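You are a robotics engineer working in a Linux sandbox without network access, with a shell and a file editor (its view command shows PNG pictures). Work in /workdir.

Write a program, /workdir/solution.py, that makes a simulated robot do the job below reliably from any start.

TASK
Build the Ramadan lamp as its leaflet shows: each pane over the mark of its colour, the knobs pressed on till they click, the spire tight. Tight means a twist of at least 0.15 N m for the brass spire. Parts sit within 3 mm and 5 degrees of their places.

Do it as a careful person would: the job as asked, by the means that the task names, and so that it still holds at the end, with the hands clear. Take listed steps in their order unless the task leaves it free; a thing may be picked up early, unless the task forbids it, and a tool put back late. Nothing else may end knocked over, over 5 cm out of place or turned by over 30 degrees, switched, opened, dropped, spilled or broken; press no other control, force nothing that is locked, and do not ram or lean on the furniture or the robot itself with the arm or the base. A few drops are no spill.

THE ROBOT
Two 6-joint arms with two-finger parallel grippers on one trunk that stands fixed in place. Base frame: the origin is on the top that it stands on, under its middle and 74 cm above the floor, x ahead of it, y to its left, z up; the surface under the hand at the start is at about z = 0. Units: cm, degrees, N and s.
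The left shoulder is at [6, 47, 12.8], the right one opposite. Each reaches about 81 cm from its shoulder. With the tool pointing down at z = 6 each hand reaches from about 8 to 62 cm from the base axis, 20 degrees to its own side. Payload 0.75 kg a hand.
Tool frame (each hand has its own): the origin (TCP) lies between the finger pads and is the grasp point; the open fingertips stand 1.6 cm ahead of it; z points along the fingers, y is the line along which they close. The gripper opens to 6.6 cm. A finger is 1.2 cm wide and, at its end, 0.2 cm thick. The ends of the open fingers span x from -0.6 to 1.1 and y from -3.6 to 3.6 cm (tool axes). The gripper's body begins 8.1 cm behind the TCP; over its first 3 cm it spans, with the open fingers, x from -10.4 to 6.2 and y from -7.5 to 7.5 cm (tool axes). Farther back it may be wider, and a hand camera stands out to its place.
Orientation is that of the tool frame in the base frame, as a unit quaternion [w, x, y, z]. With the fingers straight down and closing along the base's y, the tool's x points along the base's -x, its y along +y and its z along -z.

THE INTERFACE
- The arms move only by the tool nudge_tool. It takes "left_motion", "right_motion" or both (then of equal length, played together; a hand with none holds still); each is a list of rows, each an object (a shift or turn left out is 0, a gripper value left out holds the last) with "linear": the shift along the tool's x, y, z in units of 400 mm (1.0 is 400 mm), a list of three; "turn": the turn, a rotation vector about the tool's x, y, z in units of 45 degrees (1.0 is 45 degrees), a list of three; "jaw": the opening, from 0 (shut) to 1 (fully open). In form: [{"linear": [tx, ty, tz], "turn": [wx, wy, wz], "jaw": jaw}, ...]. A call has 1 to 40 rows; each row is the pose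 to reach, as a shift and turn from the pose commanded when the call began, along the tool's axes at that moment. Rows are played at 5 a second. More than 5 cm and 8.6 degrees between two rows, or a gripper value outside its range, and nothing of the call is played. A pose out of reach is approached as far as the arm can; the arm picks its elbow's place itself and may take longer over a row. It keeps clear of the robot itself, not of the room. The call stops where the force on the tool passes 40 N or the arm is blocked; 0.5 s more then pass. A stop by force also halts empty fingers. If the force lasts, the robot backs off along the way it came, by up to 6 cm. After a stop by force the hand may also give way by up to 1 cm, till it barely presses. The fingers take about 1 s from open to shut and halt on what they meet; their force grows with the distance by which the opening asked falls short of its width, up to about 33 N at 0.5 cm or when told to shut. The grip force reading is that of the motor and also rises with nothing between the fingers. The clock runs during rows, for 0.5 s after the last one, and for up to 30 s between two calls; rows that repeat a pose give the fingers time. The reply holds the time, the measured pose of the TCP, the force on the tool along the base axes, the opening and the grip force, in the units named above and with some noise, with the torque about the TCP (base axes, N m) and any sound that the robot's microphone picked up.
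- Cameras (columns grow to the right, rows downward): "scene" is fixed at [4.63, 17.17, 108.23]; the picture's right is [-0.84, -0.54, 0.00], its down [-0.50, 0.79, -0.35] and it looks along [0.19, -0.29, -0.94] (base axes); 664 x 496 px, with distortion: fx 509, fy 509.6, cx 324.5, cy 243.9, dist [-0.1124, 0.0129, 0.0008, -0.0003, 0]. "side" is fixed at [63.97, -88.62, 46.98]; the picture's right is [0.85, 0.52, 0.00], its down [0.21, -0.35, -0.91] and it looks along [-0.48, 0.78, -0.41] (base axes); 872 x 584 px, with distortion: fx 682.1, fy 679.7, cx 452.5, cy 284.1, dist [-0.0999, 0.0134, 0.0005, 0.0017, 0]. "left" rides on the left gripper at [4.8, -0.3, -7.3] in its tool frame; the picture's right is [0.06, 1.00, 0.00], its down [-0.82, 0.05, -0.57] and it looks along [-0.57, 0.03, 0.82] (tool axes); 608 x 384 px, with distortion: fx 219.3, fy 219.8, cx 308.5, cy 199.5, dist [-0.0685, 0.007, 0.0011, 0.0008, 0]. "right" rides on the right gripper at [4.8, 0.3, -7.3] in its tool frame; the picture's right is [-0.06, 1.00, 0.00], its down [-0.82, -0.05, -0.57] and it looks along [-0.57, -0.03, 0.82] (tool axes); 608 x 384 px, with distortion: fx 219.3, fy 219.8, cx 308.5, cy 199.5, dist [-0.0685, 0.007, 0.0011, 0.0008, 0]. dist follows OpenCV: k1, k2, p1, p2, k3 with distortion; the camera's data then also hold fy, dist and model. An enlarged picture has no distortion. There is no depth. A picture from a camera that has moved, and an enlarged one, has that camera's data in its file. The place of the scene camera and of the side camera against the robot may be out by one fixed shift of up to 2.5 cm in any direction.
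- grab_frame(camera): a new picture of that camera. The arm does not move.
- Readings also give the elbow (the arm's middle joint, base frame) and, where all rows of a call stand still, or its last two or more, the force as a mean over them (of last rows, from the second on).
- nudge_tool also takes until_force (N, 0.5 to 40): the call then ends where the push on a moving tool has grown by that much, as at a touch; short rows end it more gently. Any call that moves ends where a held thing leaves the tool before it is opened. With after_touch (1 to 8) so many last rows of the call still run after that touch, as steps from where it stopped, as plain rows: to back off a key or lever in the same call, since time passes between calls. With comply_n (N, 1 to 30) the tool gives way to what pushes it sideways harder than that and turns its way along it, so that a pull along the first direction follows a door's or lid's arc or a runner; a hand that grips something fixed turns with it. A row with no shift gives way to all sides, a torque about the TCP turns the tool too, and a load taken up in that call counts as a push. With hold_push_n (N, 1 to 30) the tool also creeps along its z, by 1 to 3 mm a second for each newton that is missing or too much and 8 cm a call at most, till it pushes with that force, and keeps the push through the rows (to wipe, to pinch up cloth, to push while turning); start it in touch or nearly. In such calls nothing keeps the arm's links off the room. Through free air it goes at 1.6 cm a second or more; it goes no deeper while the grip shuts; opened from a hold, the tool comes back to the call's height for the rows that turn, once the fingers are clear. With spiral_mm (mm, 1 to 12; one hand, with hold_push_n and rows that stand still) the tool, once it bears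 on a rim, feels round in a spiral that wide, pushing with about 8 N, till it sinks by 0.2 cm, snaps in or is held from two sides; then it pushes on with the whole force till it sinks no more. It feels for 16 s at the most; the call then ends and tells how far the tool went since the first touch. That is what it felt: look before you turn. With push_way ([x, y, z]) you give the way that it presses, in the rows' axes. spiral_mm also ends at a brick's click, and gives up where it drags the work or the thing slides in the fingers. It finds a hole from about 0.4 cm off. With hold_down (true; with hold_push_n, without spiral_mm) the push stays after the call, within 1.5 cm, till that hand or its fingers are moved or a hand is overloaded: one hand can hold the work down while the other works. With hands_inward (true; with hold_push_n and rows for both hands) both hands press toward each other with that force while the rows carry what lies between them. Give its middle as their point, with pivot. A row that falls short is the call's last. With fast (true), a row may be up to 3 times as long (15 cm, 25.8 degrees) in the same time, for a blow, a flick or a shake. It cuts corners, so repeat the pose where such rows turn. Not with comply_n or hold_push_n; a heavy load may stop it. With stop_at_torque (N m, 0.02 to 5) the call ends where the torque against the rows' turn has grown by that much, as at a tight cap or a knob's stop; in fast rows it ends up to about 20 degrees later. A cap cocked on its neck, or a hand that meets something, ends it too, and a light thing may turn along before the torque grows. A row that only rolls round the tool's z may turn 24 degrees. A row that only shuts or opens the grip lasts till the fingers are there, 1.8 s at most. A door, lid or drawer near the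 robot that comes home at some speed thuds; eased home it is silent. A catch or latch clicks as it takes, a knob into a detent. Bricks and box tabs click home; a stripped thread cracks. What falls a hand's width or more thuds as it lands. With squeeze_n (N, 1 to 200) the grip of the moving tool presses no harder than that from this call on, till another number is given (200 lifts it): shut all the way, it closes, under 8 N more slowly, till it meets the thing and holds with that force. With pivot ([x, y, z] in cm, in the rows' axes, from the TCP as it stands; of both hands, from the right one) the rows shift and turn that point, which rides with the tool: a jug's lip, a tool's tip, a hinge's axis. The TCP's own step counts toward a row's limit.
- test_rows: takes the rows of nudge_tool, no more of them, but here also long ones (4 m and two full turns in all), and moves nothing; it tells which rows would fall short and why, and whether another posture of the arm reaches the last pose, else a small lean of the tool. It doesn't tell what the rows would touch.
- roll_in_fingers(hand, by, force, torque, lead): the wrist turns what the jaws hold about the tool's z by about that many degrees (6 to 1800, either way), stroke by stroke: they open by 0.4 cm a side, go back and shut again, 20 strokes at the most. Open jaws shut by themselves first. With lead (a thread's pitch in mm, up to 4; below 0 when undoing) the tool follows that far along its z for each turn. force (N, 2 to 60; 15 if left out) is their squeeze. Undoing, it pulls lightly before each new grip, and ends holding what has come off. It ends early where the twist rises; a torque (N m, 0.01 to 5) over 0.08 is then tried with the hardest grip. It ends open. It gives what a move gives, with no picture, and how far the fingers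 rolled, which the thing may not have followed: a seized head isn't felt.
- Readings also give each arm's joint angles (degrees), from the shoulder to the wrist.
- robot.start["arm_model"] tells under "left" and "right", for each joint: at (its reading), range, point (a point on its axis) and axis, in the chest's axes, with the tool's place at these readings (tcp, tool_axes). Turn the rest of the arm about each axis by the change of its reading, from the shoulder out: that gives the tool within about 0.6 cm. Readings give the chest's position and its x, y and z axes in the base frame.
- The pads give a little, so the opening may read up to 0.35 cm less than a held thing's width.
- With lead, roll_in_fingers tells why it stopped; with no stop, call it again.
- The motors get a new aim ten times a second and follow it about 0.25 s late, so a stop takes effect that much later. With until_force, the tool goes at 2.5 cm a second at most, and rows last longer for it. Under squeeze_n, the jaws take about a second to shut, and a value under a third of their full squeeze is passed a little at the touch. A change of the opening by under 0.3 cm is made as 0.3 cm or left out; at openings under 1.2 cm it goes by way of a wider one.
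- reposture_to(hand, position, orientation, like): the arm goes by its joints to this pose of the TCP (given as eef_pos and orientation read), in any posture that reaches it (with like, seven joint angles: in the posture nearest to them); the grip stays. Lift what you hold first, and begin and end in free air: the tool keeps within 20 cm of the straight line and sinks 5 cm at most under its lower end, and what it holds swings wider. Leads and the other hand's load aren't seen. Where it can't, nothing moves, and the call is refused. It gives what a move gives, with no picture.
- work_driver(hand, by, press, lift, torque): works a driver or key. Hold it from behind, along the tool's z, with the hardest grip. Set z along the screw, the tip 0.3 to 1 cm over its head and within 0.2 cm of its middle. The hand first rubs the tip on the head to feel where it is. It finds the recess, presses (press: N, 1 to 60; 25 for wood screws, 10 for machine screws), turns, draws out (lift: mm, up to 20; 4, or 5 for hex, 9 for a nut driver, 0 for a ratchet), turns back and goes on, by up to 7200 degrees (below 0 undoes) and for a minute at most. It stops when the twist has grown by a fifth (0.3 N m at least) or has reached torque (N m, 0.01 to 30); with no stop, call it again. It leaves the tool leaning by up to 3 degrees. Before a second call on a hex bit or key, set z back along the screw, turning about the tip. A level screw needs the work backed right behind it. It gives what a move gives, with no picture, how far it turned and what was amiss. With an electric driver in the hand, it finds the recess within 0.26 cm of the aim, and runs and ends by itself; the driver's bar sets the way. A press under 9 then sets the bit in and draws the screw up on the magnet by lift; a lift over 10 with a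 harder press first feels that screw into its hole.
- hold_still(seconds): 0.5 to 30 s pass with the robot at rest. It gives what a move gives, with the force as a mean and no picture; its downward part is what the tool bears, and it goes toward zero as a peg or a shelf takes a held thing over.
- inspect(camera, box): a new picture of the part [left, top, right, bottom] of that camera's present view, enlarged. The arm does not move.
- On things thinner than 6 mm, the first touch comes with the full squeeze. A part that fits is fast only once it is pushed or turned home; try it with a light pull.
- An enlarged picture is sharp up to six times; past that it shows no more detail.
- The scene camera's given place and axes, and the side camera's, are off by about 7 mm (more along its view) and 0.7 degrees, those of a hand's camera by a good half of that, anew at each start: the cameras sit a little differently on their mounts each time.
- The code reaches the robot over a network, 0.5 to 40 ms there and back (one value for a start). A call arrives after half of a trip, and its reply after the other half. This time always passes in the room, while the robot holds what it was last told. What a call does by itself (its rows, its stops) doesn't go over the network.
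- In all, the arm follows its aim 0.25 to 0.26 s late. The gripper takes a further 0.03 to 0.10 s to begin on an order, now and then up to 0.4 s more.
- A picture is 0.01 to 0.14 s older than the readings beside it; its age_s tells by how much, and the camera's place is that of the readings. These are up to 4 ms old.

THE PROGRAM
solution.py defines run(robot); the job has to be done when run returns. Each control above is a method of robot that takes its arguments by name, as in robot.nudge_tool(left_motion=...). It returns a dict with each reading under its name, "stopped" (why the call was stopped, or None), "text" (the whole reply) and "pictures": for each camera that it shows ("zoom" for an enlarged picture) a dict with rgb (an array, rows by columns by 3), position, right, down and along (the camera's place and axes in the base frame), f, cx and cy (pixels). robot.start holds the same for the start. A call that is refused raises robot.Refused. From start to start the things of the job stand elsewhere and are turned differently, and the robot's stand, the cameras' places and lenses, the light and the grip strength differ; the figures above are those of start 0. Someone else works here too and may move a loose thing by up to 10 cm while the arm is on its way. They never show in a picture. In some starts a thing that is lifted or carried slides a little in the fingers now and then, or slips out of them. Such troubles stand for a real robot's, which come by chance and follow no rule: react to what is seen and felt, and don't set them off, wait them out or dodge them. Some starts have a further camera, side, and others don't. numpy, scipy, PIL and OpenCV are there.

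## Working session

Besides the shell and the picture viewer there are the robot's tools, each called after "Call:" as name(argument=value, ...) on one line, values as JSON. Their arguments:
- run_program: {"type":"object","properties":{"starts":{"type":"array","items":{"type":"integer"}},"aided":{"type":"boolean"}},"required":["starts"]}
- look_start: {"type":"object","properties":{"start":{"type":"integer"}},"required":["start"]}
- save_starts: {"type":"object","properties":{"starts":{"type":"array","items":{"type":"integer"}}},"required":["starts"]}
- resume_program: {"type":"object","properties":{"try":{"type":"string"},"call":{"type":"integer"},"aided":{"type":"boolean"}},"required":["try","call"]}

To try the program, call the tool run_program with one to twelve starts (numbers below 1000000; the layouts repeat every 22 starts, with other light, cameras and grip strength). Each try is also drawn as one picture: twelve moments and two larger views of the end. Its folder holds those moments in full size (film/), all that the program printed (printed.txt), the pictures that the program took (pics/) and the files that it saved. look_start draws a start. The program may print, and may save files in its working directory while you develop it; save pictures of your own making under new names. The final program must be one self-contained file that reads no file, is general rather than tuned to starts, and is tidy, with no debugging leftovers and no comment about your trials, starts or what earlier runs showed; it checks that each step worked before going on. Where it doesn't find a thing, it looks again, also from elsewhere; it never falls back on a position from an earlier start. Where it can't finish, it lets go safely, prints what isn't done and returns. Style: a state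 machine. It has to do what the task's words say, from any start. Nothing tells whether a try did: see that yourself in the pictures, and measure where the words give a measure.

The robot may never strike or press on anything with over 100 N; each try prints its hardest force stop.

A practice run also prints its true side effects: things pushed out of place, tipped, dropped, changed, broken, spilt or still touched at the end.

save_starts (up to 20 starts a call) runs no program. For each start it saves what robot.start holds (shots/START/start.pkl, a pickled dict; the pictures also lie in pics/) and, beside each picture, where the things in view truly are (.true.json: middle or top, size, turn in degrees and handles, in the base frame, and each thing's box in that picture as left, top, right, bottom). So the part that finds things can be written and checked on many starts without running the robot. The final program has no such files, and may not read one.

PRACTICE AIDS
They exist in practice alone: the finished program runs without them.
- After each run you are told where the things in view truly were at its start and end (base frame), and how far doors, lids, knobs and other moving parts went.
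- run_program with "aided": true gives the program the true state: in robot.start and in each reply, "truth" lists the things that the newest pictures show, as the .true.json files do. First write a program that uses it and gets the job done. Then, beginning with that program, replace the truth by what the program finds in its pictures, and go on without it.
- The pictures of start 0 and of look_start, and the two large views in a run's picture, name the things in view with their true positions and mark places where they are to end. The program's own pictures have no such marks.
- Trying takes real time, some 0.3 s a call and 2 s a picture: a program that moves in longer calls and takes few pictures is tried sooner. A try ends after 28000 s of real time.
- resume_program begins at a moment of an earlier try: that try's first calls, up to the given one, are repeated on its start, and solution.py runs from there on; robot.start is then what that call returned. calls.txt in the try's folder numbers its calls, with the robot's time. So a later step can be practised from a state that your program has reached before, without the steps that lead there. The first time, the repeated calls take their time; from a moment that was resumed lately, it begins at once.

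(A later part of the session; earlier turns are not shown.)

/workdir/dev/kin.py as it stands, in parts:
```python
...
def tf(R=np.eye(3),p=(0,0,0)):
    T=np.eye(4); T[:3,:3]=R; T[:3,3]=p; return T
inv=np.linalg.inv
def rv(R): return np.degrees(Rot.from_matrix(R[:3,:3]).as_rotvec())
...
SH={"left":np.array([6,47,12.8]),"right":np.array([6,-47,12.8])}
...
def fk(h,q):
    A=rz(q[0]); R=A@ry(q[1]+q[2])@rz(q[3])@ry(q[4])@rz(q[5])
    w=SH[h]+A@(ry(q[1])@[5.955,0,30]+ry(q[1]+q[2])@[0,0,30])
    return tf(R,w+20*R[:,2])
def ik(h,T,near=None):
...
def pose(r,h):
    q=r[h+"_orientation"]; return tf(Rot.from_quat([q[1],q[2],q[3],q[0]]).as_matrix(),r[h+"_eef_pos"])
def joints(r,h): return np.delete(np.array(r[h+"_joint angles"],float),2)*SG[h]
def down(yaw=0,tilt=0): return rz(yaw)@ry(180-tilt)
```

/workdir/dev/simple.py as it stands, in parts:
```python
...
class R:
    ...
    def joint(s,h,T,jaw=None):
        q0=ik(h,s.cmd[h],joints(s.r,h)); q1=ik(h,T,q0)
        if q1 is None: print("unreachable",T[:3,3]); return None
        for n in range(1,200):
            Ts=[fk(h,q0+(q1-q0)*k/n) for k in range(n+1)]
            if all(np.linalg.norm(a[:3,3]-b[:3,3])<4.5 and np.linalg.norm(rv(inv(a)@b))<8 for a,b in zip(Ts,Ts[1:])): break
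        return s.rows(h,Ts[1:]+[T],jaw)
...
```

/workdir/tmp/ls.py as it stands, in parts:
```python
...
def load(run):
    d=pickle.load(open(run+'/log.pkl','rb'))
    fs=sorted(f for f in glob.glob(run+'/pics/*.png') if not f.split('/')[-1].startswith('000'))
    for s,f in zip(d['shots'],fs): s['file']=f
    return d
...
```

```bash
cd /workdir; cat dev/kin.py dev/simple.py dev/edge.py dev/shapes.py
```

```text
import numpy as np
from scipy.spatial.transform import Rotation as Rot
def rx(a):
    c,s=np.cos(np.radians(a)),np.sin(np.radians(a)); return np.array([[1,0,0],[0,c,-s],[0,s,c]])
def ry(a):
    c,s=np.cos(np.radians(a)),np.sin(np.radians(a)); return np.array([[c,0,s],[0,1,0],[-s,0,c]])
def rz(a):
    c,s=np.cos(np.radians(a)),np.sin(np.radians(a)); return np.array([[c,-s,0],[s,c,0],[0,0,1]])
def tf(R=np.eye(3),p=(0,0,0)):
    T=np.eye(4); T[:3,:3]=R; T[:3,3]=p; return T
inv=np.linalg.inv
def rv(R): return np.degrees(Rot.from_matrix(R[:3,:3]).as_rotvec())
def rm(v): return Rot.from_rotvec(np.radians(v)).as_matrix()
SH={"left":np.array([6,47,12.8]),"right":np.array([6,-47,12.8])}
SG={"left":np.array([-1,1,1,-1,1,-1.]),"right":np.ones(6)}
LO=np.array([-175,-104,2,-175,-105,-175.]); HI=np.array([175,70,178,175,126,175.])
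def fk(h,q):
    A=rz(q[0]); R=A@ry(q[1]+q[2])@rz(q[3])@ry(q[4])@rz(q[5])
    w=SH[h]+A@(ry(q[1])@[5.955,0,30]+ry(q[1]+q[2])@[0,0,30])
    return tf(R,w+20*R[:,2])
def ik(h,T,near=None):
    w=T[:3,3]-20*T[:3,2]-SH[h]
    q1=np.degrees(np.arctan2(w[1],w[0])); r=np.hypot(w[0],w[1]); d=np.hypot(r,w[2])
    L=np.hypot(5.955,30); off=np.degrees(np.arctan2(5.955,30))
    c=(d*d-L*L-900)/(60*L)
    if abs(c)>1: return None
    e=np.arccos(c)
    q2=np.degrees(np.arctan2(r,w[2])-np.arctan2(30*np.sin(e),L+30*np.cos(e)))-off
    q3=np.degrees(e)+off
    M=(rz(q1)@ry(q2+q3)).T@T[:3,:3]
    q5=np.degrees(np.arccos(np.clip(M[2,2],-1,1))); q4=np.degrees(np.arctan2(M[1,2],M[0,2])); q6=np.degrees(np.arctan2(M[2,1],-M[2,0]))
    wrap=lambda a:(a+180)%360-180
    S=[np.array([q1,q2,q3,q4,q5,q6]),np.array([q1,q2,q3,wrap(q4+180),-q5,wrap(q6+180)])]
    S=[s for s in S if (s>=LO).all() and (s<=HI).all()]
    if not S: return None
    ref=np.zeros(6) if near is None else near
    return min(S,key=lambda s:abs(s[3]-ref[3]))
def pose(r,h):
    q=r[h+"_orientation"]; return tf(Rot.from_quat([q[1],q[2],q[3],q[0]]).as_matrix(),r[h+"_eef_pos"])
def joints(r,h): return np.delete(np.array(r[h+"_joint angles"],float),2)*SG[h]
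def down(yaw=0,tilt=0): return rz(yaw)@ry(180-tilt)
import numpy as np, pickle
from kin import *
class R:
    def __init__(s,robot):
        s.robot=robot; s.r=robot.start; s.cmd={h:pose(s.r,h) for h in SH}; s.log=[]; s.shots=[]
    def rows(s,h,Ts,jaw=None,**kw):
        for i in range(0,len(Ts),40):
            part=Ts[i:i+40]; rows=[]
            for T in part:
                D=inv(s.cmd[h])@T; d={"linear":list(D[:3,3]/40),"turn":list(rv(D)/45)}
                if jaw is not None: d["jaw"]=jaw
                rows.append(d)
            s.r=s.robot.nudge_tool(**{h+"_motion":rows},**kw)
            s.cmd[h]=part[-1]
            s.log.append((h,part[-1],{k:v for k,v in s.r.items() if k not in("truth",)}))
            if s.r["stopped"] or "out of reach" in s.r["text"]: print("STOP",s.r["stopped"]); s.cmd[h]=pose(s.r,h); break
        return s.r
    def line(s,h,T,jaw=None,step=4.,hold=1,**kw):
        A=s.cmd[h]; v=rv(A[:3,:3].T@T[:3,:3]); d=T[:3,3]-A[:3,3]
        n=int(max(np.linalg.norm(d)/step,np.linalg.norm(v)/8))+1
        return s.rows(h,[tf(A[:3,:3]@rm(v*k/n),A[:3,3]+d*k/n) for k in range(1,n+1)]+[T]*hold,jaw,**kw)
    def joint(s,h,T,jaw=None):
        q0=ik(h,s.cmd[h],joints(s.r,h)); q1=ik(h,T,q0)
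        if q1 is None: print("unreachable",T[:3,3]); return None
        for n in range(1,200):
            Ts=[fk(h,q0+(q1-q0)*k/n) for k in range(n+1)]
            if all(np.linalg.norm(a[:3,3]-b[:3,3])<4.5 and np.linalg.norm(rv(inv(a)@b))<8 for a,b in zip(Ts,Ts[1:])): break
        return s.rows(h,Ts[1:]+[T],jaw)
    def shot(s,cam,box=None,tag=""):
        r=s.robot.grab_frame(camera=cam) if box is None else s.robot.inspect(camera=cam,box=[float(b) for b in box])
        p=list(r["pictures"].values())[0]
        s.shots.append(dict(tag=tag,cam=cam,box=box,pic={k:v for k,v in p.items() if k!="rgb"},r={k:v for k,v in s.r.items() if k not in("pictures","truth")},truth=r.get("truth")))
        return p
    def look(s,cam,P,rad,tag=""):
        p=s.shot(cam,None,tag+" full") if not hasattr(s,"c_"+cam) else getattr(s,"c_"+cam)
        if cam in SH:
            if not hasattr(s,"c_"+cam): setattr(s,"m_"+cam,inv(pose(s.r,cam))@campose(p))
            C=pose(s.r,cam)@getattr(s,"m_"+cam)
        else: C=campose(p)
        setattr(s,"c_"+cam,p)
        x=inv(C)@[*P,1]; u=p["cx"]+p["f"]*x[0]/x[2]; v=p["cy"]+p["f"]*x[1]/x[2]; H,W=p["rgb"].shape[:2]
        b=min(max(p["f"]*rad/x[2],H/12),H/2); a=b*W/H
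        u=np.clip(u,a,W-a); v=np.clip(v,b,H-b)
        return s.shot(cam,[u-a,v-b,u+a,v+b],tag)
    def save(s):
        pickle.dump(dict(log=s.log,shots=s.shots),open("log.pkl","wb"))
def campose(p): return tf(np.array([p["right"],p["down"],p["along"]]).T,p["position"])
import numpy as np, cv2
from kin import *

class Mesh:
    """Convex faces; keeps the edges with the normals of the two faces that meet there."""
    def __init__(s): s.V=[]; s.F=[]; s.T=[]; s.tags=[]
    def loft(s,rings,T=None,tag="",caps=(True,True)):
        rings=[np.array(r,float) for r in rings]; n=len(rings[0]); b=len(s.V)
        P=np.concatenate(rings)
        if T is not None: P=P@T[:3,:3].T+T[:3,3]
        s.V+=list(P); F=[]
        for k in range(len(rings)-1):
            F+=[[b+k*n+i,b+k*n+(i+1)%n,b+(k+1)*n+(i+1)%n,b+(k+1)*n+i] for i in range(n)]
        if caps[0]: F.append([b+i for i in range(n)][::-1])
        if caps[1]: F.append([b+(len(rings)-1)*n+i for i in range(n)])
        s.F+=F; s.tags+=[tag]*len(F); return s
    def lathe(s,prof,n,T=None,tag="",caps=(True,True),a0=0):
        a=np.radians(a0+np.arange(n)*360/n)
        return s.loft([np.c_[r*np.cos(a),r*np.sin(a),np.full(n,z)] for r,z in prof],T,tag,caps)
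    def box(s,x,y,z,T=None,tag=""):
        return s.loft([[(x[0],y[0],h),(x[1],y[0],h),(x[1],y[1],h),(x[0],y[1],h)] for h in z],T,tag)
    def done(s):
        s.V=np.array(s.V); N=[]; E={}; tri=[]; tf_=[]
        for k,f in enumerate(s.F):
            P=s.V[f]; n=np.cross(P-P[0],np.roll(P,-1,0)-P[0]).sum(0); N.append(n/(np.linalg.norm(n)+1e-12))
            for a,b in zip(f,f[1:]+f[:1]): E.setdefault((min(a,b),max(a,b)),[]).append(k)
            tri+=[(f[0],f[i],f[i+1]) for i in range(1,len(f)-1)]; tf_+=[k]*(len(f)-2)
        s.N=np.array(N); s.E=np.array(list(E)); s.EF=np.array([(v[0],v[-1]) for v in E.values()])
        s.tri=np.array(tri); s.triN=s.N[tf_]
        s.crease=((s.N[s.EF[:,0]]*s.N[s.EF[:,1]]).sum(1)<0.9)|(s.EF[:,0]==s.EF[:,1])
        s.etag=np.array(s.tags)[s.EF[:,0]]
        return s
    def hides(s,M,P,eps=0.03):
        """Which camera-frame points P lie behind the mesh placed at M (object to camera)."""
        A=(s.V@M[:3,:3].T+M[:3,3])[s.tri]
        A=A[((s.triN@M[:3,:3].T)*A[:,0]).sum(1)<-1e-6]
        A=A[abs(np.linalg.det(A))>1e-7]
        if not len(A) or not len(P): return np.zeros(len(P),bool)
        W=(np.linalg.inv(A.transpose(0,2,1)).reshape(-1,3).astype(np.float32)@P.T.astype(np.float32)).reshape(len(A),3,-1)
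        return ((W.min(1)>=0)&(W.sum(1)>1+eps/np.linalg.norm(P,axis=1))).any(0)
    def samples(s,M,pic,step=7,others=()):
        """Visible edge points: edge index, place along it, and whether it's an outline."""
        Vc=s.V@M[:3,:3].T+M[:3,3]; Nc=s.N@M[:3,:3].T
        a,b=Vc[s.E[:,0]],Vc[s.E[:,1]]; u=a/np.linalg.norm(a,axis=1)[:,None]
        f0=(Nc[s.EF[:,0]]*u).sum(1); f1=(Nc[s.EF[:,1]]*u).sum(1)
        sil=(f0<0)!=(f1<0)
        e=np.flatnonzero((sil|(s.crease&(f0<0)&(f1<0)))&(a[:,2]>1)&(b[:,2]>1))
        L=np.linalg.norm(pic.px(a[e])-pic.px(b[e]),axis=1)
        n=np.clip(np.round(L/step+np.random.RandomState(0).uniform(-.5,.5,len(L))),0,300).astype(int)
        i=np.repeat(e,n); t=(np.arange(n.sum())-np.repeat(np.cumsum(n)-n,n)+.5)/np.repeat(n,n)
        P=a[i]+(b[i]-a[i])*t[:,None]; uv=pic.px(P)
        ok=pic.inside(uv,3); i,t,P=i[ok],t[ok],P[ok]
        ok=~s.hides(M,P)
        for m,Mo in others: ok&=~m.hides(Mo,P)
        return i[ok],t[ok],sil[i[ok]]
    def at(s,i,t):
        a,b=s.V[s.E[i,0]],s.V[s.E[i,1]]; d=b-a
        return a+d*t[:,None],d/(np.linalg.norm(d,axis=1)[:,None]+1e-9)

class Pic:
    def __init__(s,p,rgb=None):
        s.rgb=p["rgb"] if rgb is None else rgb; s.f=p["f"]; s.c=np.array([p["cx"],p["cy"]])
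        R=np.array([p["right"],p["down"],p["along"]]).T; U,_,Vt=np.linalg.svd(R)
        s.C=tf(U@Vt,p["position"]); s.H,s.W=s.rgb.shape[:2]; s._im={}
    def px(s,P): return P[...,:2]/P[...,2:]*s.f+s.c
    def inside(s,uv,m=0): return (uv[...,0]>=m)&(uv[...,1]>=m)&(uv[...,0]<s.W-1-m)&(uv[...,1]<s.H-1-m)
    def im(s,sig):
        if sig not in s._im: s._im[sig]=cv2.GaussianBlur(s.rgb.astype(np.float32),(0,0),sig)
        return s._im[sig]
def read(im,uv):
    uv=uv.astype(np.float32)
    return cv2.remap(im,uv[...,0],uv[...,1],cv2.INTER_LINEAR,borderMode=cv2.BORDER_REPLICATE)
def normals(pic,P,D):
    uv=pic.px(P); d=pic.px(P+0.01*D)-uv; d/=np.linalg.norm(d,axis=1)[:,None]+1e-12
    return uv,np.c_[-d[:,1],d[:,0]]
def search(pic,uv,n,reach):
    """Offset (px) of the likeliest colour edge along each normal, and its strength."""
    st=max(.5,reach/12); k=np.arange(-14,15)*st; im=pic.im(max(.7,round(st*.7)))
    t=np.c_[n[:,1],-n[:,0]]; X=uv[:,None]+n[:,None]*k[None,:,None]
    p=sum(read(im,X+t[:,None]*o*max(st,1)) for o in (-1.5,0,1.5))/3
    g=np.linalg.norm(p[:,2:]-p[:,:-2],axis=2)/(2*st)
    peak=(g[:,1:-1]>=g[:,2:])&(g[:,1:-1]>g[:,:-2]); kk=k[2:-2]
    sc=np.sqrt(g[:,1:-1])*peak*np.exp(-.5*(kk/(.6*reach))**2)
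    j=sc.argmax(1); r=np.arange(len(j)); a,b,c=g[r,j],g[r,j+1],g[r,j+2]
    off=kk[j]+st*np.clip(.5*(a-c)/np.minimum(a-2*b+c,-1e-6),-.5,.5)
    return off,np.where(sc[r,j]>0,b*max(st,1),0)
def draw(pic,mesh,M,im=None,col=(255,0,255),up=1,others=()):
    if im is None: im=cv2.resize(pic.rgb[...,::-1].copy(),None,fx=up,fy=up,interpolation=cv2.INTER_CUBIC)
    i,t,sil=mesh.samples(M,pic,3/up,others); P,_=mesh.at(i,t)
    for u,v in (pic.px(P@M[:3,:3].T+M[:3,3])+.5)*up-.5: im[int(round(v)),int(round(u))]=col
    return im
def delta(x): return tf(rm(x[3:6]),x[:3])
def yellow(im): return np.clip((im[...,0]-im[...,2])/(im.sum(2)+30)/.3,0,1)
def apply(M,P): return P@M[:3,:3].T+M[:3,3]
def outline(m,M,pic,step=6):
    i,t,sil=m.samples(M,pic,step); i,t=i[sil],t[sil]; P,D=m.at(i,t)
    Pc=apply(M,P); uv,n=normals(pic,Pc,D@M[:3,:3].T)
    o=pic.px(Pc+.01*(m.N[m.EF[i,0]]+m.N[m.EF[i,1]])@M[:3,:3].T)-uv
    n*=np.sign((o*n).sum(1))[:,None]
    far=np.c_[(uv+2*n-pic.c)/pic.f,np.ones(len(n))]*500
    ok=~m.hides(M,far)
    return P[ok],n[ok]
def anneal(m,M,pic,colour,sig,mask=None,rounds=(16,16,8,8,4,4,2,2),N=400):
    rs=np.random.RandomState(1); c=colour(pic.im(1)).astype(np.float32); sig=np.array(sig,float)
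    for r in rounds:
        P,n=outline(m,M,pic,8); b=cv2.GaussianBlur(c,(0,0),r)
        X=rs.randn(N,6)*sig*r/rounds[0]*rs.rand(N,1); X[0]=0
        R=Rot.from_rotvec(np.radians(X[:,3:])).as_matrix(); mid=m.V.mean(0)
        Q=apply(M,np.einsum('kij,nj->kni',R,P-mid)+mid+X[:,None,:3]); uv=pic.px(Q)
        d=read(b,uv-n*r)-read(b,uv+n*r); d*=pic.inside(uv)
        if mask is not None: d*=read(mask,uv)<.5
        k=d.sum(1).argmax(); M=M@tf(p=mid)@delta(X[k])@tf(p=-mid)
    return M
from edge import *
FR=dict(foot=7.4,footz=.55,waist=4.4,waistz=2.2,deck=6.7,deckz0=2.6,deckz=3.6,top=12.7,pinR=6.466,pin=.25,tip=14.6,out=6.1,inn=5.0,lip=2.3,g0=5.4,g1=5.8,cupo=1.92,cupi=1.6,cupz=4.9,sill=4.15,sillo=6.0,silli=5.8,markw=2.,markz0=2.72,markz1=3.5,fo=.15,fi=.15,fz=.4,pc=.11)
C30=np.cos(np.radians(30)); T30=np.tan(np.radians(30))
def frame(p=FR):
    g=type("o",(),p); m=Mesh()
    m.lathe([(g.foot/C30,0),(g.foot/C30,g.footz),(g.waist/C30,g.waistz)],6,tag="foot")
    m.lathe([(g.deck/C30,g.deckz0),(g.deck/C30,g.deckz)],6,tag="deck")
    m.lathe([(g.cupo,g.deckz),(g.cupo,g.cupz),(g.cupi,g.cupz)],24,tag="cup",caps=(False,False))
    for k in range(6):
        T=tf(rz(60*k))
        m.lathe([(g.pin,g.top),(g.pin,g.tip-g.pc),(g.pin-g.pc,g.tip)],16,T@tf(p=(g.pinR,0,0)),"pin",(False,True))
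        for a0,a1,tag in ((g.g1,g.out,"post"),(g.inn,g.g0,"inner")):
            def ring(a0,a1,z):
                A,B=rz(30),rz(-30)
                return [B@(a1,g.lip,z),(a1/C30,0,z),A@(a1,-g.lip,z),A@(a0,-g.lip,z),(a0/C30,0,z),B@(a0,g.lip,z)]
            lo,hi=(a0+g.fo,a1) if tag=="post" else (a0,a1-g.fi)
            m.loft([ring(a0,a1,g.deckz),ring(a0,a1,g.top-g.fz),ring(lo,hi,g.top)],T,tag,(False,False))
            b=len(m.V)-6; m.F+=[[b,b+1,b+4,b+5],[b+1,b+2,b+3,b+4]]; m.tags+=[tag]*2
        T=tf(rz(60*k+30))
        m.box((g.deck,g.deck+.02),(-g.markw,g.markw),(g.markz0,g.markz1),T,"mark")
        m.box((g.silli,g.sillo),(-g.lip,g.lip),(g.deckz,g.sill),T,"sill")
    return m.done()
FR.update(footz=.6,waist=4.465,inn=5.1,cupo=2.0,cupi=1.55,cupz=4.86,sill=4.2,sillo=6.05,markz0=2.75,markz1=3.47,fz=.42,pc=.115)
CO=dict(out=6.9,inn=4.1,inn2=4.2,h=1.,ch=.15,R=6.466,hole=.4,hole2=.28)
def collar(p=CO):
    g=type("o",(),p); m=Mesh()
    m.lathe([(g.inn/C30,0),(g.out/C30,0),(g.out/C30,g.h),(g.inn2/C30,g.h),(g.inn/C30,g.h-g.ch),(g.inn/C30,0)],6,tag="collar",caps=(False,False))
    for k in range(6): m.lathe([(g.hole,g.h+.002),(g.hole2,g.h+.004)],16,tf(rz(60*k))@tf(p=(g.R,0,0)),"hole",(False,False))
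    return m.done()
DO=dict(a0=3.9,z0=.8,a1=4.8,z1=2.2,a2=3.7,z2=4.1,a3=1.0,z3=5.6,neck=1.1,z4=7.2,rod=.3,tip=11.7,pc=.08)
def dome(p=DO):
    g=type("o",(),p); m=Mesh()
    m.lathe([(g.a0/C30,0),(g.a0/C30,g.z0)],6,tag="plug")
    m.lathe([(g.a1/C30,g.z0),(g.a1/C30,g.z1),(g.a2/C30,g.z2),(g.a3/C30,g.z3)],6,tag="dome")
    m.lathe([(g.neck,g.z3),(g.neck,g.z4)],24,tag="neck",caps=(False,True))
    m.lathe([(g.rod,g.z4),(g.rod,g.tip-g.pc),(g.rod-g.pc,g.tip)],16,tag="rod",caps=(False,True))
    return m.done()
def turned(keys,n=32,hole=None):
    def build(p):
        v=lambda k:p[k] if isinstance(k,str) else k
        return Mesh().lathe([(v(r),v(z)) for r,z in keys],n,caps=(False,False) if hole else (True,True)).done()
    return build
KN=dict(r=.65,z1=1.4,r2=.1,h=2.4,hc=.36,hr=.26,hz=.1)
knob=turned([("hr","hz"),("hc",0),("r",0),("r","z1"),("r2","h"),(.001,"h")],hole=1)
BL=dict(r0=1.0,r=1.5,z0=.6,z1=1.6,h=2.2,hc=.43,hr=.33,hz=2.1); WH=dict(r0=.7,r=1.1,z0=.45,z1=1.15,h=1.6,hc=.43,hr=.33,hz=1.5)
bead=turned([("r0",0),("r","z0"),("r","z1"),("r0","h"),("hc","h"),("hr","hz")],hole=1)
SP=dict(r=1.25,z1=1.0,r2=.4,z2=1.7,r3=.08,h=4.2,hc=.42,hr=.3,hz=.1)
spire=turned([("hr","hz"),("hc",0),("r",0),("r","z1"),("r2","z2"),("r3","h"),(.001,"h")],hole=1)
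CA=dict(r0=1.4,z0=.1,r=1.5,z1=6.8,r2=1.2,z2=7.,f0=.15,f1=.4,z3=7.6,f2=.08,h=8.6)
candle=turned([("r0",0),("r","z0"),("r","z1"),("r2","z2"),("f0","z2"),("f1","z3"),("f2","h")])
RA=dict(x=3.6,y=12.,h=1.2,s=.22,w=.7,rx=3.4,rz=2.6,pitch=4.2)
def rack(p=RA):
    g=type("o",(),p); m=Mesh().box((-g.x,g.x),(-g.y,g.y),(0,g.h))
    for k in range(6):
        y=(k-2.5)*g.pitch
        m.box((-g.rx,g.rx),(y-g.w,y-g.s),(g.h,g.rz)); m.box((-g.rx,g.rx),(y+g.s,y+g.w),(g.h,g.rz))
    return m.done()
```

View /workdir/start0/pics/000_scene.png

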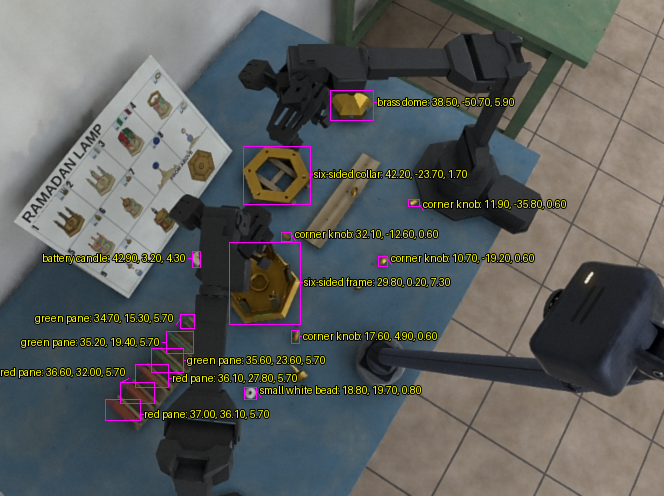

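View /workdir/start0/pics/000_side.png

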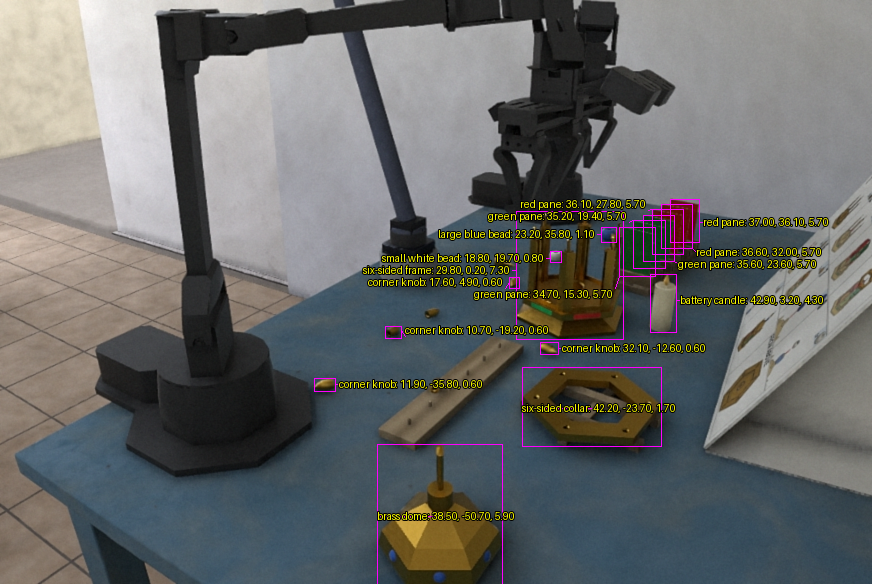

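```bash
cd /workdir; cat tmp/mont.py tmp/ls.py; cat tmp/cal2.py; python3 - <<'E'
import json,glob
t=json.load(open(glob.glob('shots/0/pics/*scene.true.json')[0]))
print(type(t)); 
T=t if isinstance(t,list) else t.get('things',t)
for x in T: print(x)
E
```

```text
import sys, cv2, numpy as np
def mont(files, out, cols=3, w=None, labels=None):
    ims=[cv2.imread(f) if isinstance(f,str) else f for f in files]
    if w is None: w=max(i.shape[1] for i in ims)
    ims=[cv2.resize(i,(w,int(round(i.shape[0]*w/i.shape[1]))),interpolation=cv2.INTER_AREA) for i in ims]
    h=max(i.shape[0] for i in ims)
    rows=(len(ims)+cols-1)//cols
    M=np.zeros((rows*h,cols*w,3),np.uint8)
    for k,i in enumerate(ims):
        r,c=divmod(k,cols); M[r*h:r*h+i.shape[0],c*w:(c+1)*w]=i
        l=labels[k] if labels else (files[k][-28:] if isinstance(files[k],str) else str(k))
        cv2.putText(M,l,(c*w+4,r*h+14),0,0.45,(0,255,255),1)
    cv2.imwrite(out,M)
if __name__=="__main__":
    mont(sys.argv[4:],sys.argv[1],int(sys.argv[2]),int(sys.argv[3]))
import sys,pickle,glob
def load(run):
    d=pickle.load(open(run+'/log.pkl','rb'))
    fs=sorted(f for f in glob.glob(run+'/pics/*.png') if not f.split('/')[-1].startswith('000'))
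    for s,f in zip(d['shots'],fs): s['file']=f
    return d
if __name__=="__main__":
    print(' '.join(s['file'].split('/')[-1][:3]+':'+s['tag'] for s in load(sys.argv[1])['shots']))
import sys; sys.path[:0]=['dev','tmp']
from edge import *
import pickle
from scipy.optimize import least_squares
np.set_printoptions(precision=2,suppress=True,linewidth=200)
D=pickle.load(open('tmp/cal.pkl','rb')); F=tf(rz(-77),[30,.8,0]); P0=tf(p=F[:3,3]+[0,0,12])
def grav(h,q):
    s2=np.sin(np.radians(q[1]+11)); s3=np.sin(np.radians(q[1]+q[2])); R=fk(h,q)[:3,:3]; z=R[:,2]
    A=rz(q[0]); a2=A[:,1]; a4=A@ry(q[1]+q[2])[:,2]; a5=A@ry(q[1]+q[2])@rz(q[3])[:,1]
    t=np.cross(z,[0,0,-1]); t6=np.cross(R[:,0],[0,0,-1])@z
    return np.array([0,s2+.6*s3+.2*t@a2,s3+.4*t@a2,t@a4,t@a5,t6])
for h in SH:
    d=[x for x in D if x[0]==h]; Mo=inv(pose(d[0][1],h))@d[0][2]
    for name,use in (('mount',[]),('off',range(6,12)),('off+grav',range(6,18)),('+base',range(6,24)),('+gain',range(6,30))):
        idx=list(range(6))+list(use)+[30,31,32]
        def res(v,raw=False):
            x=np.zeros(33); x[idx]=v; out=[]
            for _,r,C,Ct in d:
                q=joints(r,h); T=C@inv(Mo)
                Tt=delta(x[18:24]*[1,1,1,1,1,1])@fk(h,q+x[6:12]+x[12:18]*grav(h,q)+x[24:30]*q/100)@inv(fk(h,q))@T
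                E=inv(P0)@Tt@Mo@delta(x[:6])@inv(Ct)@P0@delta(np.array([x[30],x[31],0,0,0,x[32]]))
                out.append(np.r_[E[:3,3],rv(E)])
            if raw: return np.array(out),x
            return np.r_[(np.array(out)/[.03,.03,.03,.1,.1,.1]).ravel(),x/np.r_[[.4]*3,[1]*3,[2]*12,[.3]*3,[.5]*3,[1]*6,.05,.05,.4]]
        o,x=res(least_squares(res,np.zeros(len(idx))).x,True); print(h,name,np.sqrt((o**2).mean(0)).round(3), x[idx] if name in('off','off+grav') else '')
<class 'dict'>
{'name': 'six-sided frame', 'centre': [29.8, 0.2, 7.3], 'size': [17.1, 14.8, 14.6], 'yaw': -79.0, 'tilt': 0, 'foot_top_z': [0.0, 14.6], 'box': [229, 242, 300, 324]}
{'name': 'battery candle', 'centre': [42.9, 3.2, 4.3], 'size': [3.0, 3.0, 8.6], 'yaw': 54.0, 'tilt': 0, 'foot_top_z': [0.0, 8.6], 'box': [192, 251, 200, 267]}
{'name': 'red pane', 'centre': [37.0, 36.1, 5.7], 'size': [5.4, 0.3, 9.0], 'yaw': -6.0, 'tilt': 0, 'foot_top_z': [1.2, 10.2], 'box': [105, 399, 140, 420]}
{'name': 'green pane', 'centre': [35.6, 23.6, 5.7], 'size': [5.4, 0.3, 9.0], 'yaw': -6.0, 'tilt': 0, 'foot_top_z': [1.2, 10.2], 'box': [151, 348, 183, 372]}
{'name': 'red pane', 'centre': [36.6, 32.0, 5.7], 'size': [5.4, 0.3, 9.0], 'yaw': -6.0, 'tilt': 0, 'foot_top_z': [1.2, 10.2], 'box': [120, 382, 154, 403]}
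{'name': 'green pane', 'centre': [35.2, 19.4, 5.7], 'size': [5.4, 0.3, 9.0], 'yaw': -6.0, 'tilt': 0, 'foot_top_z': [1.2, 10.2], 'box': [166, 331, 193, 353]}
{'name': 'red pane', 'centre': [36.1, 27.8, 5.7], 'size': [5.4, 0.3, 9.0], 'yaw': -6.0, 'tilt': 0, 'foot_top_z': [1.2, 10.2], 'box': [135, 364, 168, 387]}
{'name': 'green pane', 'centre': [34.7, 15.3, 5.7], 'size': [5.4, 0.3, 9.0], 'yaw': -6.0, 'tilt': 0, 'foot_top_z': [1.2, 10.2], 'box': [180, 314, 194, 328]}
{'name': 'six-sided collar', 'centre': [42.2, -23.7, 1.7], 'size': [15.9, 13.8, 1.0], 'yaw': -95.0, 'tilt': 0, 'foot_top_z': [1.2, 2.2], 'box': [243, 146, 310, 204]}
{'name': 'brass dome', 'centre': [38.5, -50.7, 5.9], 'size': [11.1, 9.6, 11.7], 'yaw': 92.0, 'tilt': 0, 'foot_top_z': [0.0, 11.7], 'box': [330, 90, 373, 120]}
{'name': 'large blue bead', 'centre': [23.2, 35.8, 1.1], 'size': [3.0, 2.9, 2.2], 'yaw': -105.0, 'tilt': 0, 'foot_top_z': [0.0, 2.2]}
{'name': 'small white bead', 'centre': [18.8, 19.7, 0.8], 'size': [2.2, 2.1, 1.6], 'yaw': 31.0, 'tilt': 0, 'foot_top_z': [0.0, 1.6], 'box': [244, 387, 256, 399]}
{'name': 'corner knob', 'centre': [11.9, -35.8, 0.6], 'size': [1.3, 1.3, 2.4], 'yaw': 147.0, 'tilt': 90, 'foot_top_z': [-0.2, 1.4], 'box': [408, 199, 419, 206]}
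{'name': 'corner knob', 'centre': [17.6, 4.9, 0.6], 'size': [1.3, 1.3, 2.4], 'yaw': -168.0, 'tilt': 90, 'foot_top_z': [-0.2, 1.4], 'box': [291, 330, 299, 343]}
{'name': 'corner knob', 'centre': [10.7, -19.2, 0.6], 'size': [1.3, 1.3, 2.4], 'yaw': -5.0, 'tilt': 90, 'foot_top_z': [-0.2, 1.4], 'box': [378, 256, 387, 266]}
{'name': 'corner knob', 'centre': [32.1, -12.6, 0.6], 'size': [1.3, 1.3, 2.4], 'yaw': -102.0, 'tilt': 90, 'foot_top_z': [-0.2, 1.4], 'box': [281, 232, 291, 241]}
```

```bash
cd /workdir; cat > solution.py <<'E'
import sys; sys.path.insert(0,'/workdir/dev')
from simple import *
def run(robot):
    s=R(robot); out=[]
    def go(qs,tag):
        rows={}
        for h in SH:
            rows[h+"_motion"]=[]
            for q in qs[h]:
                D=inv(s.cmd[h])@fk(h,q); rows[h+"_motion"].append({"linear":list(D[:3,3]/40),"turn":list(rv(D)/45)})
            s.cmd[h]=fk(h,qs[h][-1])
        s.r=robot.nudge_tool(**rows)
        out.append((tag,{h:qs[h][-1].copy() for h in SH},{k:v for k,v in s.r.items() if k not in("pictures","truth")}))
    s.joint("left",tf(down(-60,0),[26,12,22])); s.joint("right",tf(down(60,40),[24,-8,24]))
    q0={h:ik(h,s.cmd[h],joints(s.r,h)) for h in SH}
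    sg=np.array([1,-1,1,1,-1,1.])
    for a in list(np.arange(0,1.3,.1))+list(np.arange(1.1,-1.3,-.1))+list(np.arange(-1.1,1.3,.1)):
        go({h:[q0[h]+a*sg] for h in SH},"ramp")
    for k in range(4): go({h:[q0[h]+a*sg]*10 for h in SH},"creep")
    rs=np.random.RandomState(0)
    for k in range(8):
        d=rs.uniform(-1,1,6)*.5
        go({h:[q0[h]+d+sg*.9*(1-i/14)*(-1)**(i//2) for i in range(14)]+[q0[h]+d] for h in SH},"dither2")
    for k in range(8):
        d=rs.uniform(-1,1,6)*.5
        go({h:[q0[h]+d+sg*1.2*(1-i/14)*(-1)**i for i in range(14)]+[q0[h]+d] for h in SH},"dither1")
    for k in range(12):
        d=rs.uniform(-1,1,6)*.5
        go({h:[q0[h]+d-sg*1.5]*2+[q0[h]+d-sg*1.5*(1-i/5) for i in range(1,6)] for h in SH},"oneway")
    pickle.dump(out,open("fr.pkl","wb"))
E
```

```text
(no output)
```

Call:
run_program(starts=[0])

```text
start 0: the program ran to its end; ended at 140 s after 97 calls; force stops 0; side effects: none; picture: runs/008_start0/film.png
truly, at the start (base frame, cm): six-sided frame middle [29.8, 0.2, 7.3], turned -79.0 degrees; battery candle middle [42.9, 3.2, 4.3], turned 54.0 degrees; red pane middle [37.0, 36.1, 5.7], turned -6.0 degrees; green pane middle [35.6, 23.6, 5.7], turned -6.0 degrees; red pane middle [36.6, 32.0, 5.7], turned -6.0 degrees; green pane middle [35.2, 19.4, 5.7], turned -6.0 degrees; red pane middle [36.1, 27.8, 5.7], turned -6.0 degrees; green pane middle [34.7, 15.3, 5.7], turned -6.0 degrees; six-sided collar middle [42.2, -23.7, 1.7], turned -95.0 degrees; brass dome middle [38.5, -50.7, 5.9], turned 92.0 degrees; large blue bead middle [23.2, 35.8, 1.1], turned -105.0 degrees; small white bead middle [18.8, 19.7, 0.8], turned 31.0 degrees; corner knob middle [11.9, -35.8, 0.6], turned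 147.0 degrees; corner knob middle [17.6, 4.9, 0.6], turned -168.0 degrees; corner knob middle [10.7, -19.2, 0.6], turned -5.0 degrees; corner knob middle [32.1, -12.6, 0.6], turned -102.0 degrees
truly, at the end (base frame, cm): six-sided frame middle [29.8, 0.2, 7.3], turned -79.0 degrees; battery candle middle [42.9, 3.2, 4.3], turned 54.0 degrees; red pane middle [37.0, 36.1, 5.7], turned -6.0 degrees; green pane middle [35.6, 23.6, 5.7], turned -6.0 degrees; red pane middle [36.6, 32.0, 5.7], turned -6.0 degrees; green pane middle [35.2, 19.4, 5.7], turned -6.0 degrees; red pane middle [36.1, 27.8, 5.7], turned -6.0 degrees; green pane middle [34.7, 15.3, 5.7], turned -6.0 degrees; six-sided collar middle [42.2, -23.7, 1.7], turned -95.0 degrees; brass dome middle [38.5, -50.7, 5.9], turned 92.0 degrees; large blue bead middle [23.2, 35.8, 1.1], turned -105.0 degrees; small white bead middle [18.8, 19.7, 0.8], turned 31.0 degrees; corner knob middle [11.9, -35.8, 0.6], turned 147.0 degrees; corner knob middle [17.6, 4.9, 0.6], turned -168.0 degrees; corner knob middle [10.7, -19.2, 0.6], turned -5.0 degrees; corner knob middle [32.1, -12.6, 0.6], turned -102.0 degrees
```

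```bash
cd /workdir; cat > tmp/f1.py <<'E'
import sys; sys.path[:0]=['dev','tmp']
from kin import *
import pickle
from scipy.optimize import least_squares
np.set_printoptions(precision=2,suppress=True,linewidth=200)
D=pickle.load(open('runs/008_start0/fr.pkl','rb'))
def fine(r,h):
    q0=joints(r,h); T=pose(r,h)
    def f(q):
        E=fk(h,q); return np.r_[(q-q0)/.03,(E[:3,3]-T[:3,3])/.008,rv(inv(E)@T)/.04]
    s=least_squares(f,q0); return s.x,s.cost
for h in SH:
    print(h,D[0][1][h])
    prev=None
    for i,(tag,q,r) in enumerate(D):
        m,c=fine(r,h)
        if tag=="ramp":
            if i%2==0 and h=='left' or i%4==0: print(i,(q[h]-D[0][1][h])[0].round(1),m-D[0][1][h],round(c,1))
        else: prev=(prev or [])+[(tag,m-q[h])]
    for t in ("creep","dither2","dither1","oneway"):
        a=np.array([x for g,x in prev if g==t]); print(t,a.mean(0),a.std(0))
E
python3 tmp/f1.py; python3 -c "import matplotlib" ; python3 -V; nproc; python3 -c "import cv2,scipy,numpy; print(cv2.__version__,scipy.__version__,numpy.__version__)"
```

```text
left [-60.26   8.48  80.74   0.    90.78  -0.26]
0 0.0 [-0.13  0.54  0.15  0.01  0.   -0.14] 0.9
2 0.2 [ 0.19  0.51  0.13 -0.02 -0.    0.17] 3.7
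4 0.4 [ 0.47 -0.01  0.63  0.03 -0.69  0.46] 2.2
6 0.6 [ 0.54 -0.12  0.69  0.5  -0.8   0.55] 4.8
8 0.8 [ 0.65 -0.17  0.74  0.51 -0.8   0.66] 0.7
10 1.0 [ 0.87 -0.4   0.96  1.   -1.01  0.86] 11.1
12 1.2 [ 1.13 -0.64  1.21  0.99 -1.18  1.15] 4.4
14 1.0 [ 1.14 -0.68  1.31  0.99 -1.29  1.15] 2.4
16 0.8 [ 1.04 -0.73  1.33  0.57 -1.14  0.93] 5.3
18 0.6 [ 0.77 -0.73  1.33  0.6  -1.18  0.64] 2.3
20 0.4 [ 0.73 -0.73  1.23  0.27 -0.76  0.53] 4.4
22 0.2 [ 0.34 -0.73  0.98  0.29 -0.6   0.2 ] 13.1
24 0.0 [ 0.28 -0.71  0.73 -0.07 -0.47  0.14] 3.1
26 -0.2 [-0.09 -0.71  0.72 -0.09 -0.47 -0.24] 5.2
28 -0.4 [-0.09 -0.42  0.55 -0.38 -0.17 -0.28] 5.9
30 -0.6 [-0.51 -0.4   0.53 -0.39 -0.19 -0.69] 5.2
32 -0.8 [-0.67 -0.13  0.14 -0.71  0.24 -0.88] 4.3
34 -1.0 [-0.99 -0.1   0.08 -0.68  0.33 -1.25] 3.7
36 -1.2 [-1.16  0.16 -0.2  -1.01  0.62 -1.44] 4.1
38 -1.1 [-1.29  0.18 -0.24 -1.03  0.65 -1.55] 3.4
40 -0.9 [-1.13  0.17 -0.28 -1.01  0.64 -1.37] 4.7
42 -0.7 [-0.83  0.2  -0.36 -1.01  0.67 -1.07] 4.8
44 -0.5 [-0.81  0.19 -0.28 -0.49  0.43 -1.06] 2.6
46 -0.3 [-0.52  0.2  -0.29 -0.49  0.42 -0.76] 3.2
48 -0.1 [-0.07  0.18 -0.23 -0.48  0.35 -0.24] 3.3
50 0.1 [-0.07  0.13 -0.   -0.02  0.16 -0.27] 7.5
52 0.3 [ 0.31  0.09  0.37  0.   -0.35  0.18] 5.2
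54 0.5 [ 0.49 -0.01  0.58  0.5  -0.59  0.31] 9.0
56 0.7 [ 0.74 -0.22  0.84  0.48 -0.76  0.53] 2.8
58 0.9 [ 1.03 -0.32  0.85  0.49 -0.76  0.83] 2.9
60 1.1 [ 1.02 -0.41  0.96  0.98 -0.94  0.82] 4.6
62 1.3 [ 1.36 -0.72  1.31  1.   -1.2   1.26] 2.8
creep [ 0.07  0.43  0.11 -0.31  0.06 -0.04] [0.01 0.07 0.05 0.01 0.03 0.  ]
dither2 [ 0.14 -0.37  0.65 -0.17 -0.28  0.1 ] [0.04 0.08 0.12 0.06 0.13 0.06]
dither1 [ 0.14 -0.43  0.61 -0.06 -0.23  0.07] [0.08 0.16 0.17 0.05 0.07 0.13]
oneway [-0.07  0.32  0.17 -0.25  0.04 -0.04] [0.08 0.11 0.17 0.09 0.21 0.1 ]
right [ 67.45 -10.38 108.16  -7.06  42.68  10.92]
0 0.0 [-0.28  0.61 -0.32 -0.02  0.7  -0.12] 6.2
4 0.4 [ 0.51  0.34  0.22 -0.57  0.11  1.09] 7.5
8 0.8 [ 1.08  0.02  0.46 -0.01 -0.35  1.1 ] 6.2
12 1.2 [ 1.32 -0.43  0.85  0.57 -0.57  1.6 ] 1.6
16 0.8 [ 1.08 -0.53  0.98  0.39 -0.57  1.1 ] 5.6
20 0.4 [ 0.71 -0.55  0.95 -0.15 -0.06  0.58] 2.3
24 0.0 [ 0.14 -0.41  0.6  -0.73  0.31  0.5 ] 8.7
28 -0.4 [ 0.08 -0.01  0.23 -1.1   0.63  0.4 ] 2.6
32 -0.8 [-0.74  0.31  0.11 -0.86  0.65 -0.92] 9.6
36 -1.2 [-0.99  0.75 -0.32 -1.45  1.15 -0.92] 4.5
40 -0.9 [-0.77  1.03 -0.77 -1.53  1.43 -0.71] 2.5
44 -0.5 [-0.38  1.01 -0.7  -1.43  0.65 -0.  ] 7.3
48 -0.1 [ 0.14  0.95 -0.47 -0.94  0.64  0.19] 2.0
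52 0.3 [ 0.43  0.56  0.03 -0.12  0.03  0.6 ] 2.2
56 0.7 [ 0.93 -0.04  0.51 -0.25 -0.42  1.48] 5.4
60 1.1 [ 1.18 -0.34  0.83  0.67 -0.56  1.1 ] 4.5
creep [ 0.25  0.46  0.06 -0.94  0.42  0.49] [0.01 0.04 0.02 0.01 0.01 0.02]
dither2 [ 0.28  0.2   0.13 -0.74  0.3   0.56] [0.12 0.09 0.13 0.19 0.11 0.27]
dither1 [ 0.32  0.03  0.28 -0.76  0.3   0.6 ] [0.06 0.11 0.11 0.23 0.21 0.27]
oneway [ 0.15  0.82 -0.29 -0.8   0.58  0.35] [0.13 0.08 0.14 0.22 0.17 0.33]
Python 3.13.15
2
4.12.0 1.16.1 2.3.5Traceback (most recent call last):
  File "<string>", line 1, in <module>
    import matplotlib
ModuleNotFoundError: No module named 'matplotlib'
```

```bash
cd /workdir; cat >> tmp/f1.py <<'E'
print()
h='left'
for i,(tag,q,r) in enumerate(D[:34]):
    T=pose(r,h); C=fk(h,q[h]); print(i,joints(r,h)-D[0][1][h].round(1),T[:3,3]-C[:3,3],rv(T[:3,:3]@C[:3,:3].T),r['left_wrist_force'],r['time_s'])
E
python3 tmp/f1.py | tail -34
```

```text
0 [-0.1  0.5  0.2 -0.   0.  -0.1] [-0.06 -0.07 -0.46] [ 0.58  0.32 -0.  ] [2.9, -6.1, 1.7] 5.8
1 [ 0.   0.5  0.2 -0.   0.   0. ] [-0.1  -0.11 -0.47] [ 0.62  0.46 -0.  ] [0.9, -2.9, -0.5] 6.5
2 [ 0.2  0.5  0.2 -0.   0.   0.2] [-0.04 -0.1  -0.47] [ 0.56  0.65 -0.  ] [2.7, -4.0, 1.0] 7.2
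3 [ 0.3  0.5  0.2 -0.  -0.1  0.3] [-0.08 -0.15 -0.47] [ 0.59  0.79 -0.  ] [3.0, -4.0, 1.1] 7.9
4 [ 0.5  0.   0.7 -0.  -0.7  0.5] [-0.02 -0.11 -0.39] [ 0.09  0.45 -0.01] [4.1, -6.4, 2.3] 8.7
5 [ 0.6  0.   0.7 -0.  -0.7  0.6] [-0.07 -0.15 -0.41] [ 0.12  0.58 -0.01] [3.2, -6.7, 0.6] 9.4
6 [ 0.6 -0.1  0.8  0.5 -0.8  0.6] [-0.01 -0.15 -0.38] [ 0.28  0.25 -0.  ] [3.7, -7.7, 2.3] 10.1
7 [ 0.7 -0.1  0.8  0.5 -0.8  0.7] [-0.06 -0.18 -0.39] [ 0.32  0.39 -0.  ] [3.4, -5.4, 1.5] 10.8
8 [ 0.7 -0.2  0.8  0.5 -0.8  0.7] [-0.11 -0.21 -0.42] [ 0.35  0.53 -0.  ] [2.5, -5.5, 1.6] 11.5
9 [ 0.9 -0.3  0.9  0.5 -0.8  0.9] [-0.08 -0.15 -0.35] [ 0.38  0.66 -0.  ] [3.3, -6.6, 2.4] 12.2
10 [ 0.9 -0.4  1.1  1.  -1.   0.9] [-0.01 -0.16 -0.39] [ 0.54  0.33 -0.  ] [3.9, -6.7, 2.5] 13.0
11 [ 1.  -0.6  1.2  1.  -1.1  1. ] [-0.12 -0.13 -0.38] [ 0.42  0.43 -0.  ] [4.2, -7.0, 1.6] 13.7
12 [ 1.2 -0.6  1.3  1.  -1.2  1.2] [-0.06 -0.13 -0.39] [ 0.39  0.47 -0.  ] [3.6, -6.0, 1.3] 14.4
13 [ 1.2 -0.6  1.4  1.  -1.3  1.2] [ 0.02 -0.06 -0.4 ] [ 0.36  0.33 -0.  ] [4.5, -6.6, 2.5] 15.1
14 [ 1.2 -0.7  1.4  1.  -1.3  1.2] [ 0.1   0.   -0.38] [ 0.33  0.19 -0.  ] [3.1, -4.7, 1.0] 15.8
15 [ 1.1 -0.7  1.4  1.  -1.3  1. ] [ 0.1   0.   -0.36] [0.3  0.05 0.1 ] [3.4, -5.3, 1.3] 16.5
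16 [ 1.1 -0.7  1.4  0.6 -1.2  1. ] [ 0.05  0.09 -0.33] [0.14 0.39 0.15] [1.7, -2.1, -1.6] 17.3
17 [ 1.  -0.7  1.4  0.6 -1.2  0.9] [ 0.1   0.14 -0.29] [0.1  0.25 0.15] [1.0, -1.5, -0.2] 18.0
18 [ 0.8 -0.7  1.4  0.6 -1.2  0.7] [ 0.07  0.12 -0.29] [0.01 0.01 0.15] [1.3, -0.3, -1.7] 18.7
19 [ 0.8 -0.7  1.4  0.6 -1.2  0.7] [ 0.12  0.17 -0.26] [-0.02 -0.12  0.15] [1.5, -1.4, -0.6] 19.4
20 [ 0.8 -0.7  1.3  0.3 -0.8  0.6] [ 0.05  0.28 -0.2 ] [0.07 0.19 0.25] [-3.0, 4.1, -3.8] 20.1
21 [ 0.6 -0.7  1.3  0.3 -0.7  0.5] [ 0.03  0.29 -0.17] [0.04 0.06 0.25] [-1.8, 2.3, -3.7] 20.8
22 [ 0.4 -0.7  1.1  0.3 -0.6  0.3] [ 0.    0.24 -0.03] [-0.06 -0.18  0.25] [-1.7, 4.1, -3.4] 21.6
23 [ 0.4 -0.7  1.   0.3 -0.6  0.3] [0.08 0.29 0.  ] [-0.09 -0.32  0.25] [-2.4, 4.5, -3.2] 22.3
24 [ 0.3 -0.7  0.8 -0.1 -0.5  0.2] [0.05 0.26 0.12] [-0.37 -0.18  0.16] [-2.6, 6.2, -2.4] 23.0
25 [ 0.1 -0.7  0.8 -0.1 -0.5  0. ] [0.02 0.27 0.14] [-0.41 -0.32  0.16] [-1.6, 0.9, -1.0] 23.7
26 [ 0.  -0.7  0.8 -0.1 -0.5 -0.2] [-0.01  0.25  0.17] [-0.45 -0.46  0.16] [-1.1, 1.7, -0.9] 24.4
27 [-0.1 -0.4  0.7 -0.4 -0.2 -0.2] [-0.02  0.28  0.05] [-0.35 -0.14  0.26] [-3.4, 6.4, -2.9] 25.1
28 [-0.1 -0.4  0.6 -0.4 -0.2 -0.2] [0.07 0.34 0.08] [-0.39 -0.27  0.26] [-3.3, 5.2, -2.8] 25.9
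29 [-0.3 -0.4  0.6 -0.4 -0.2 -0.4] [0.04 0.31 0.12] [-0.43 -0.41  0.27] [-3.1, 5.5, -2.8] 26.6
30 [-0.5 -0.4  0.6 -0.4 -0.2 -0.6] [-0.01  0.3   0.12] [-0.47 -0.55  0.27] [-3.3, 5.2, -3.6] 27.3
31 [-0.5 -0.1  0.2 -0.7  0.2 -0.7] [-0.02  0.3   0.14] [-0.38 -0.23  0.27] [-2.9, 5.6, -3.5] 28.0
32 [-0.6 -0.1  0.2 -0.7  0.2 -0.8] [-0.03  0.3   0.16] [-0.42 -0.36  0.27] [-2.4, 5.1, -2.9] 28.7
33 [-0.8 -0.1  0.2 -0.7  0.2 -1. ] [-0.03  0.3   0.21] [-0.46 -0.5   0.28] [-2.9, 6.1, -2.8] 29.4
```

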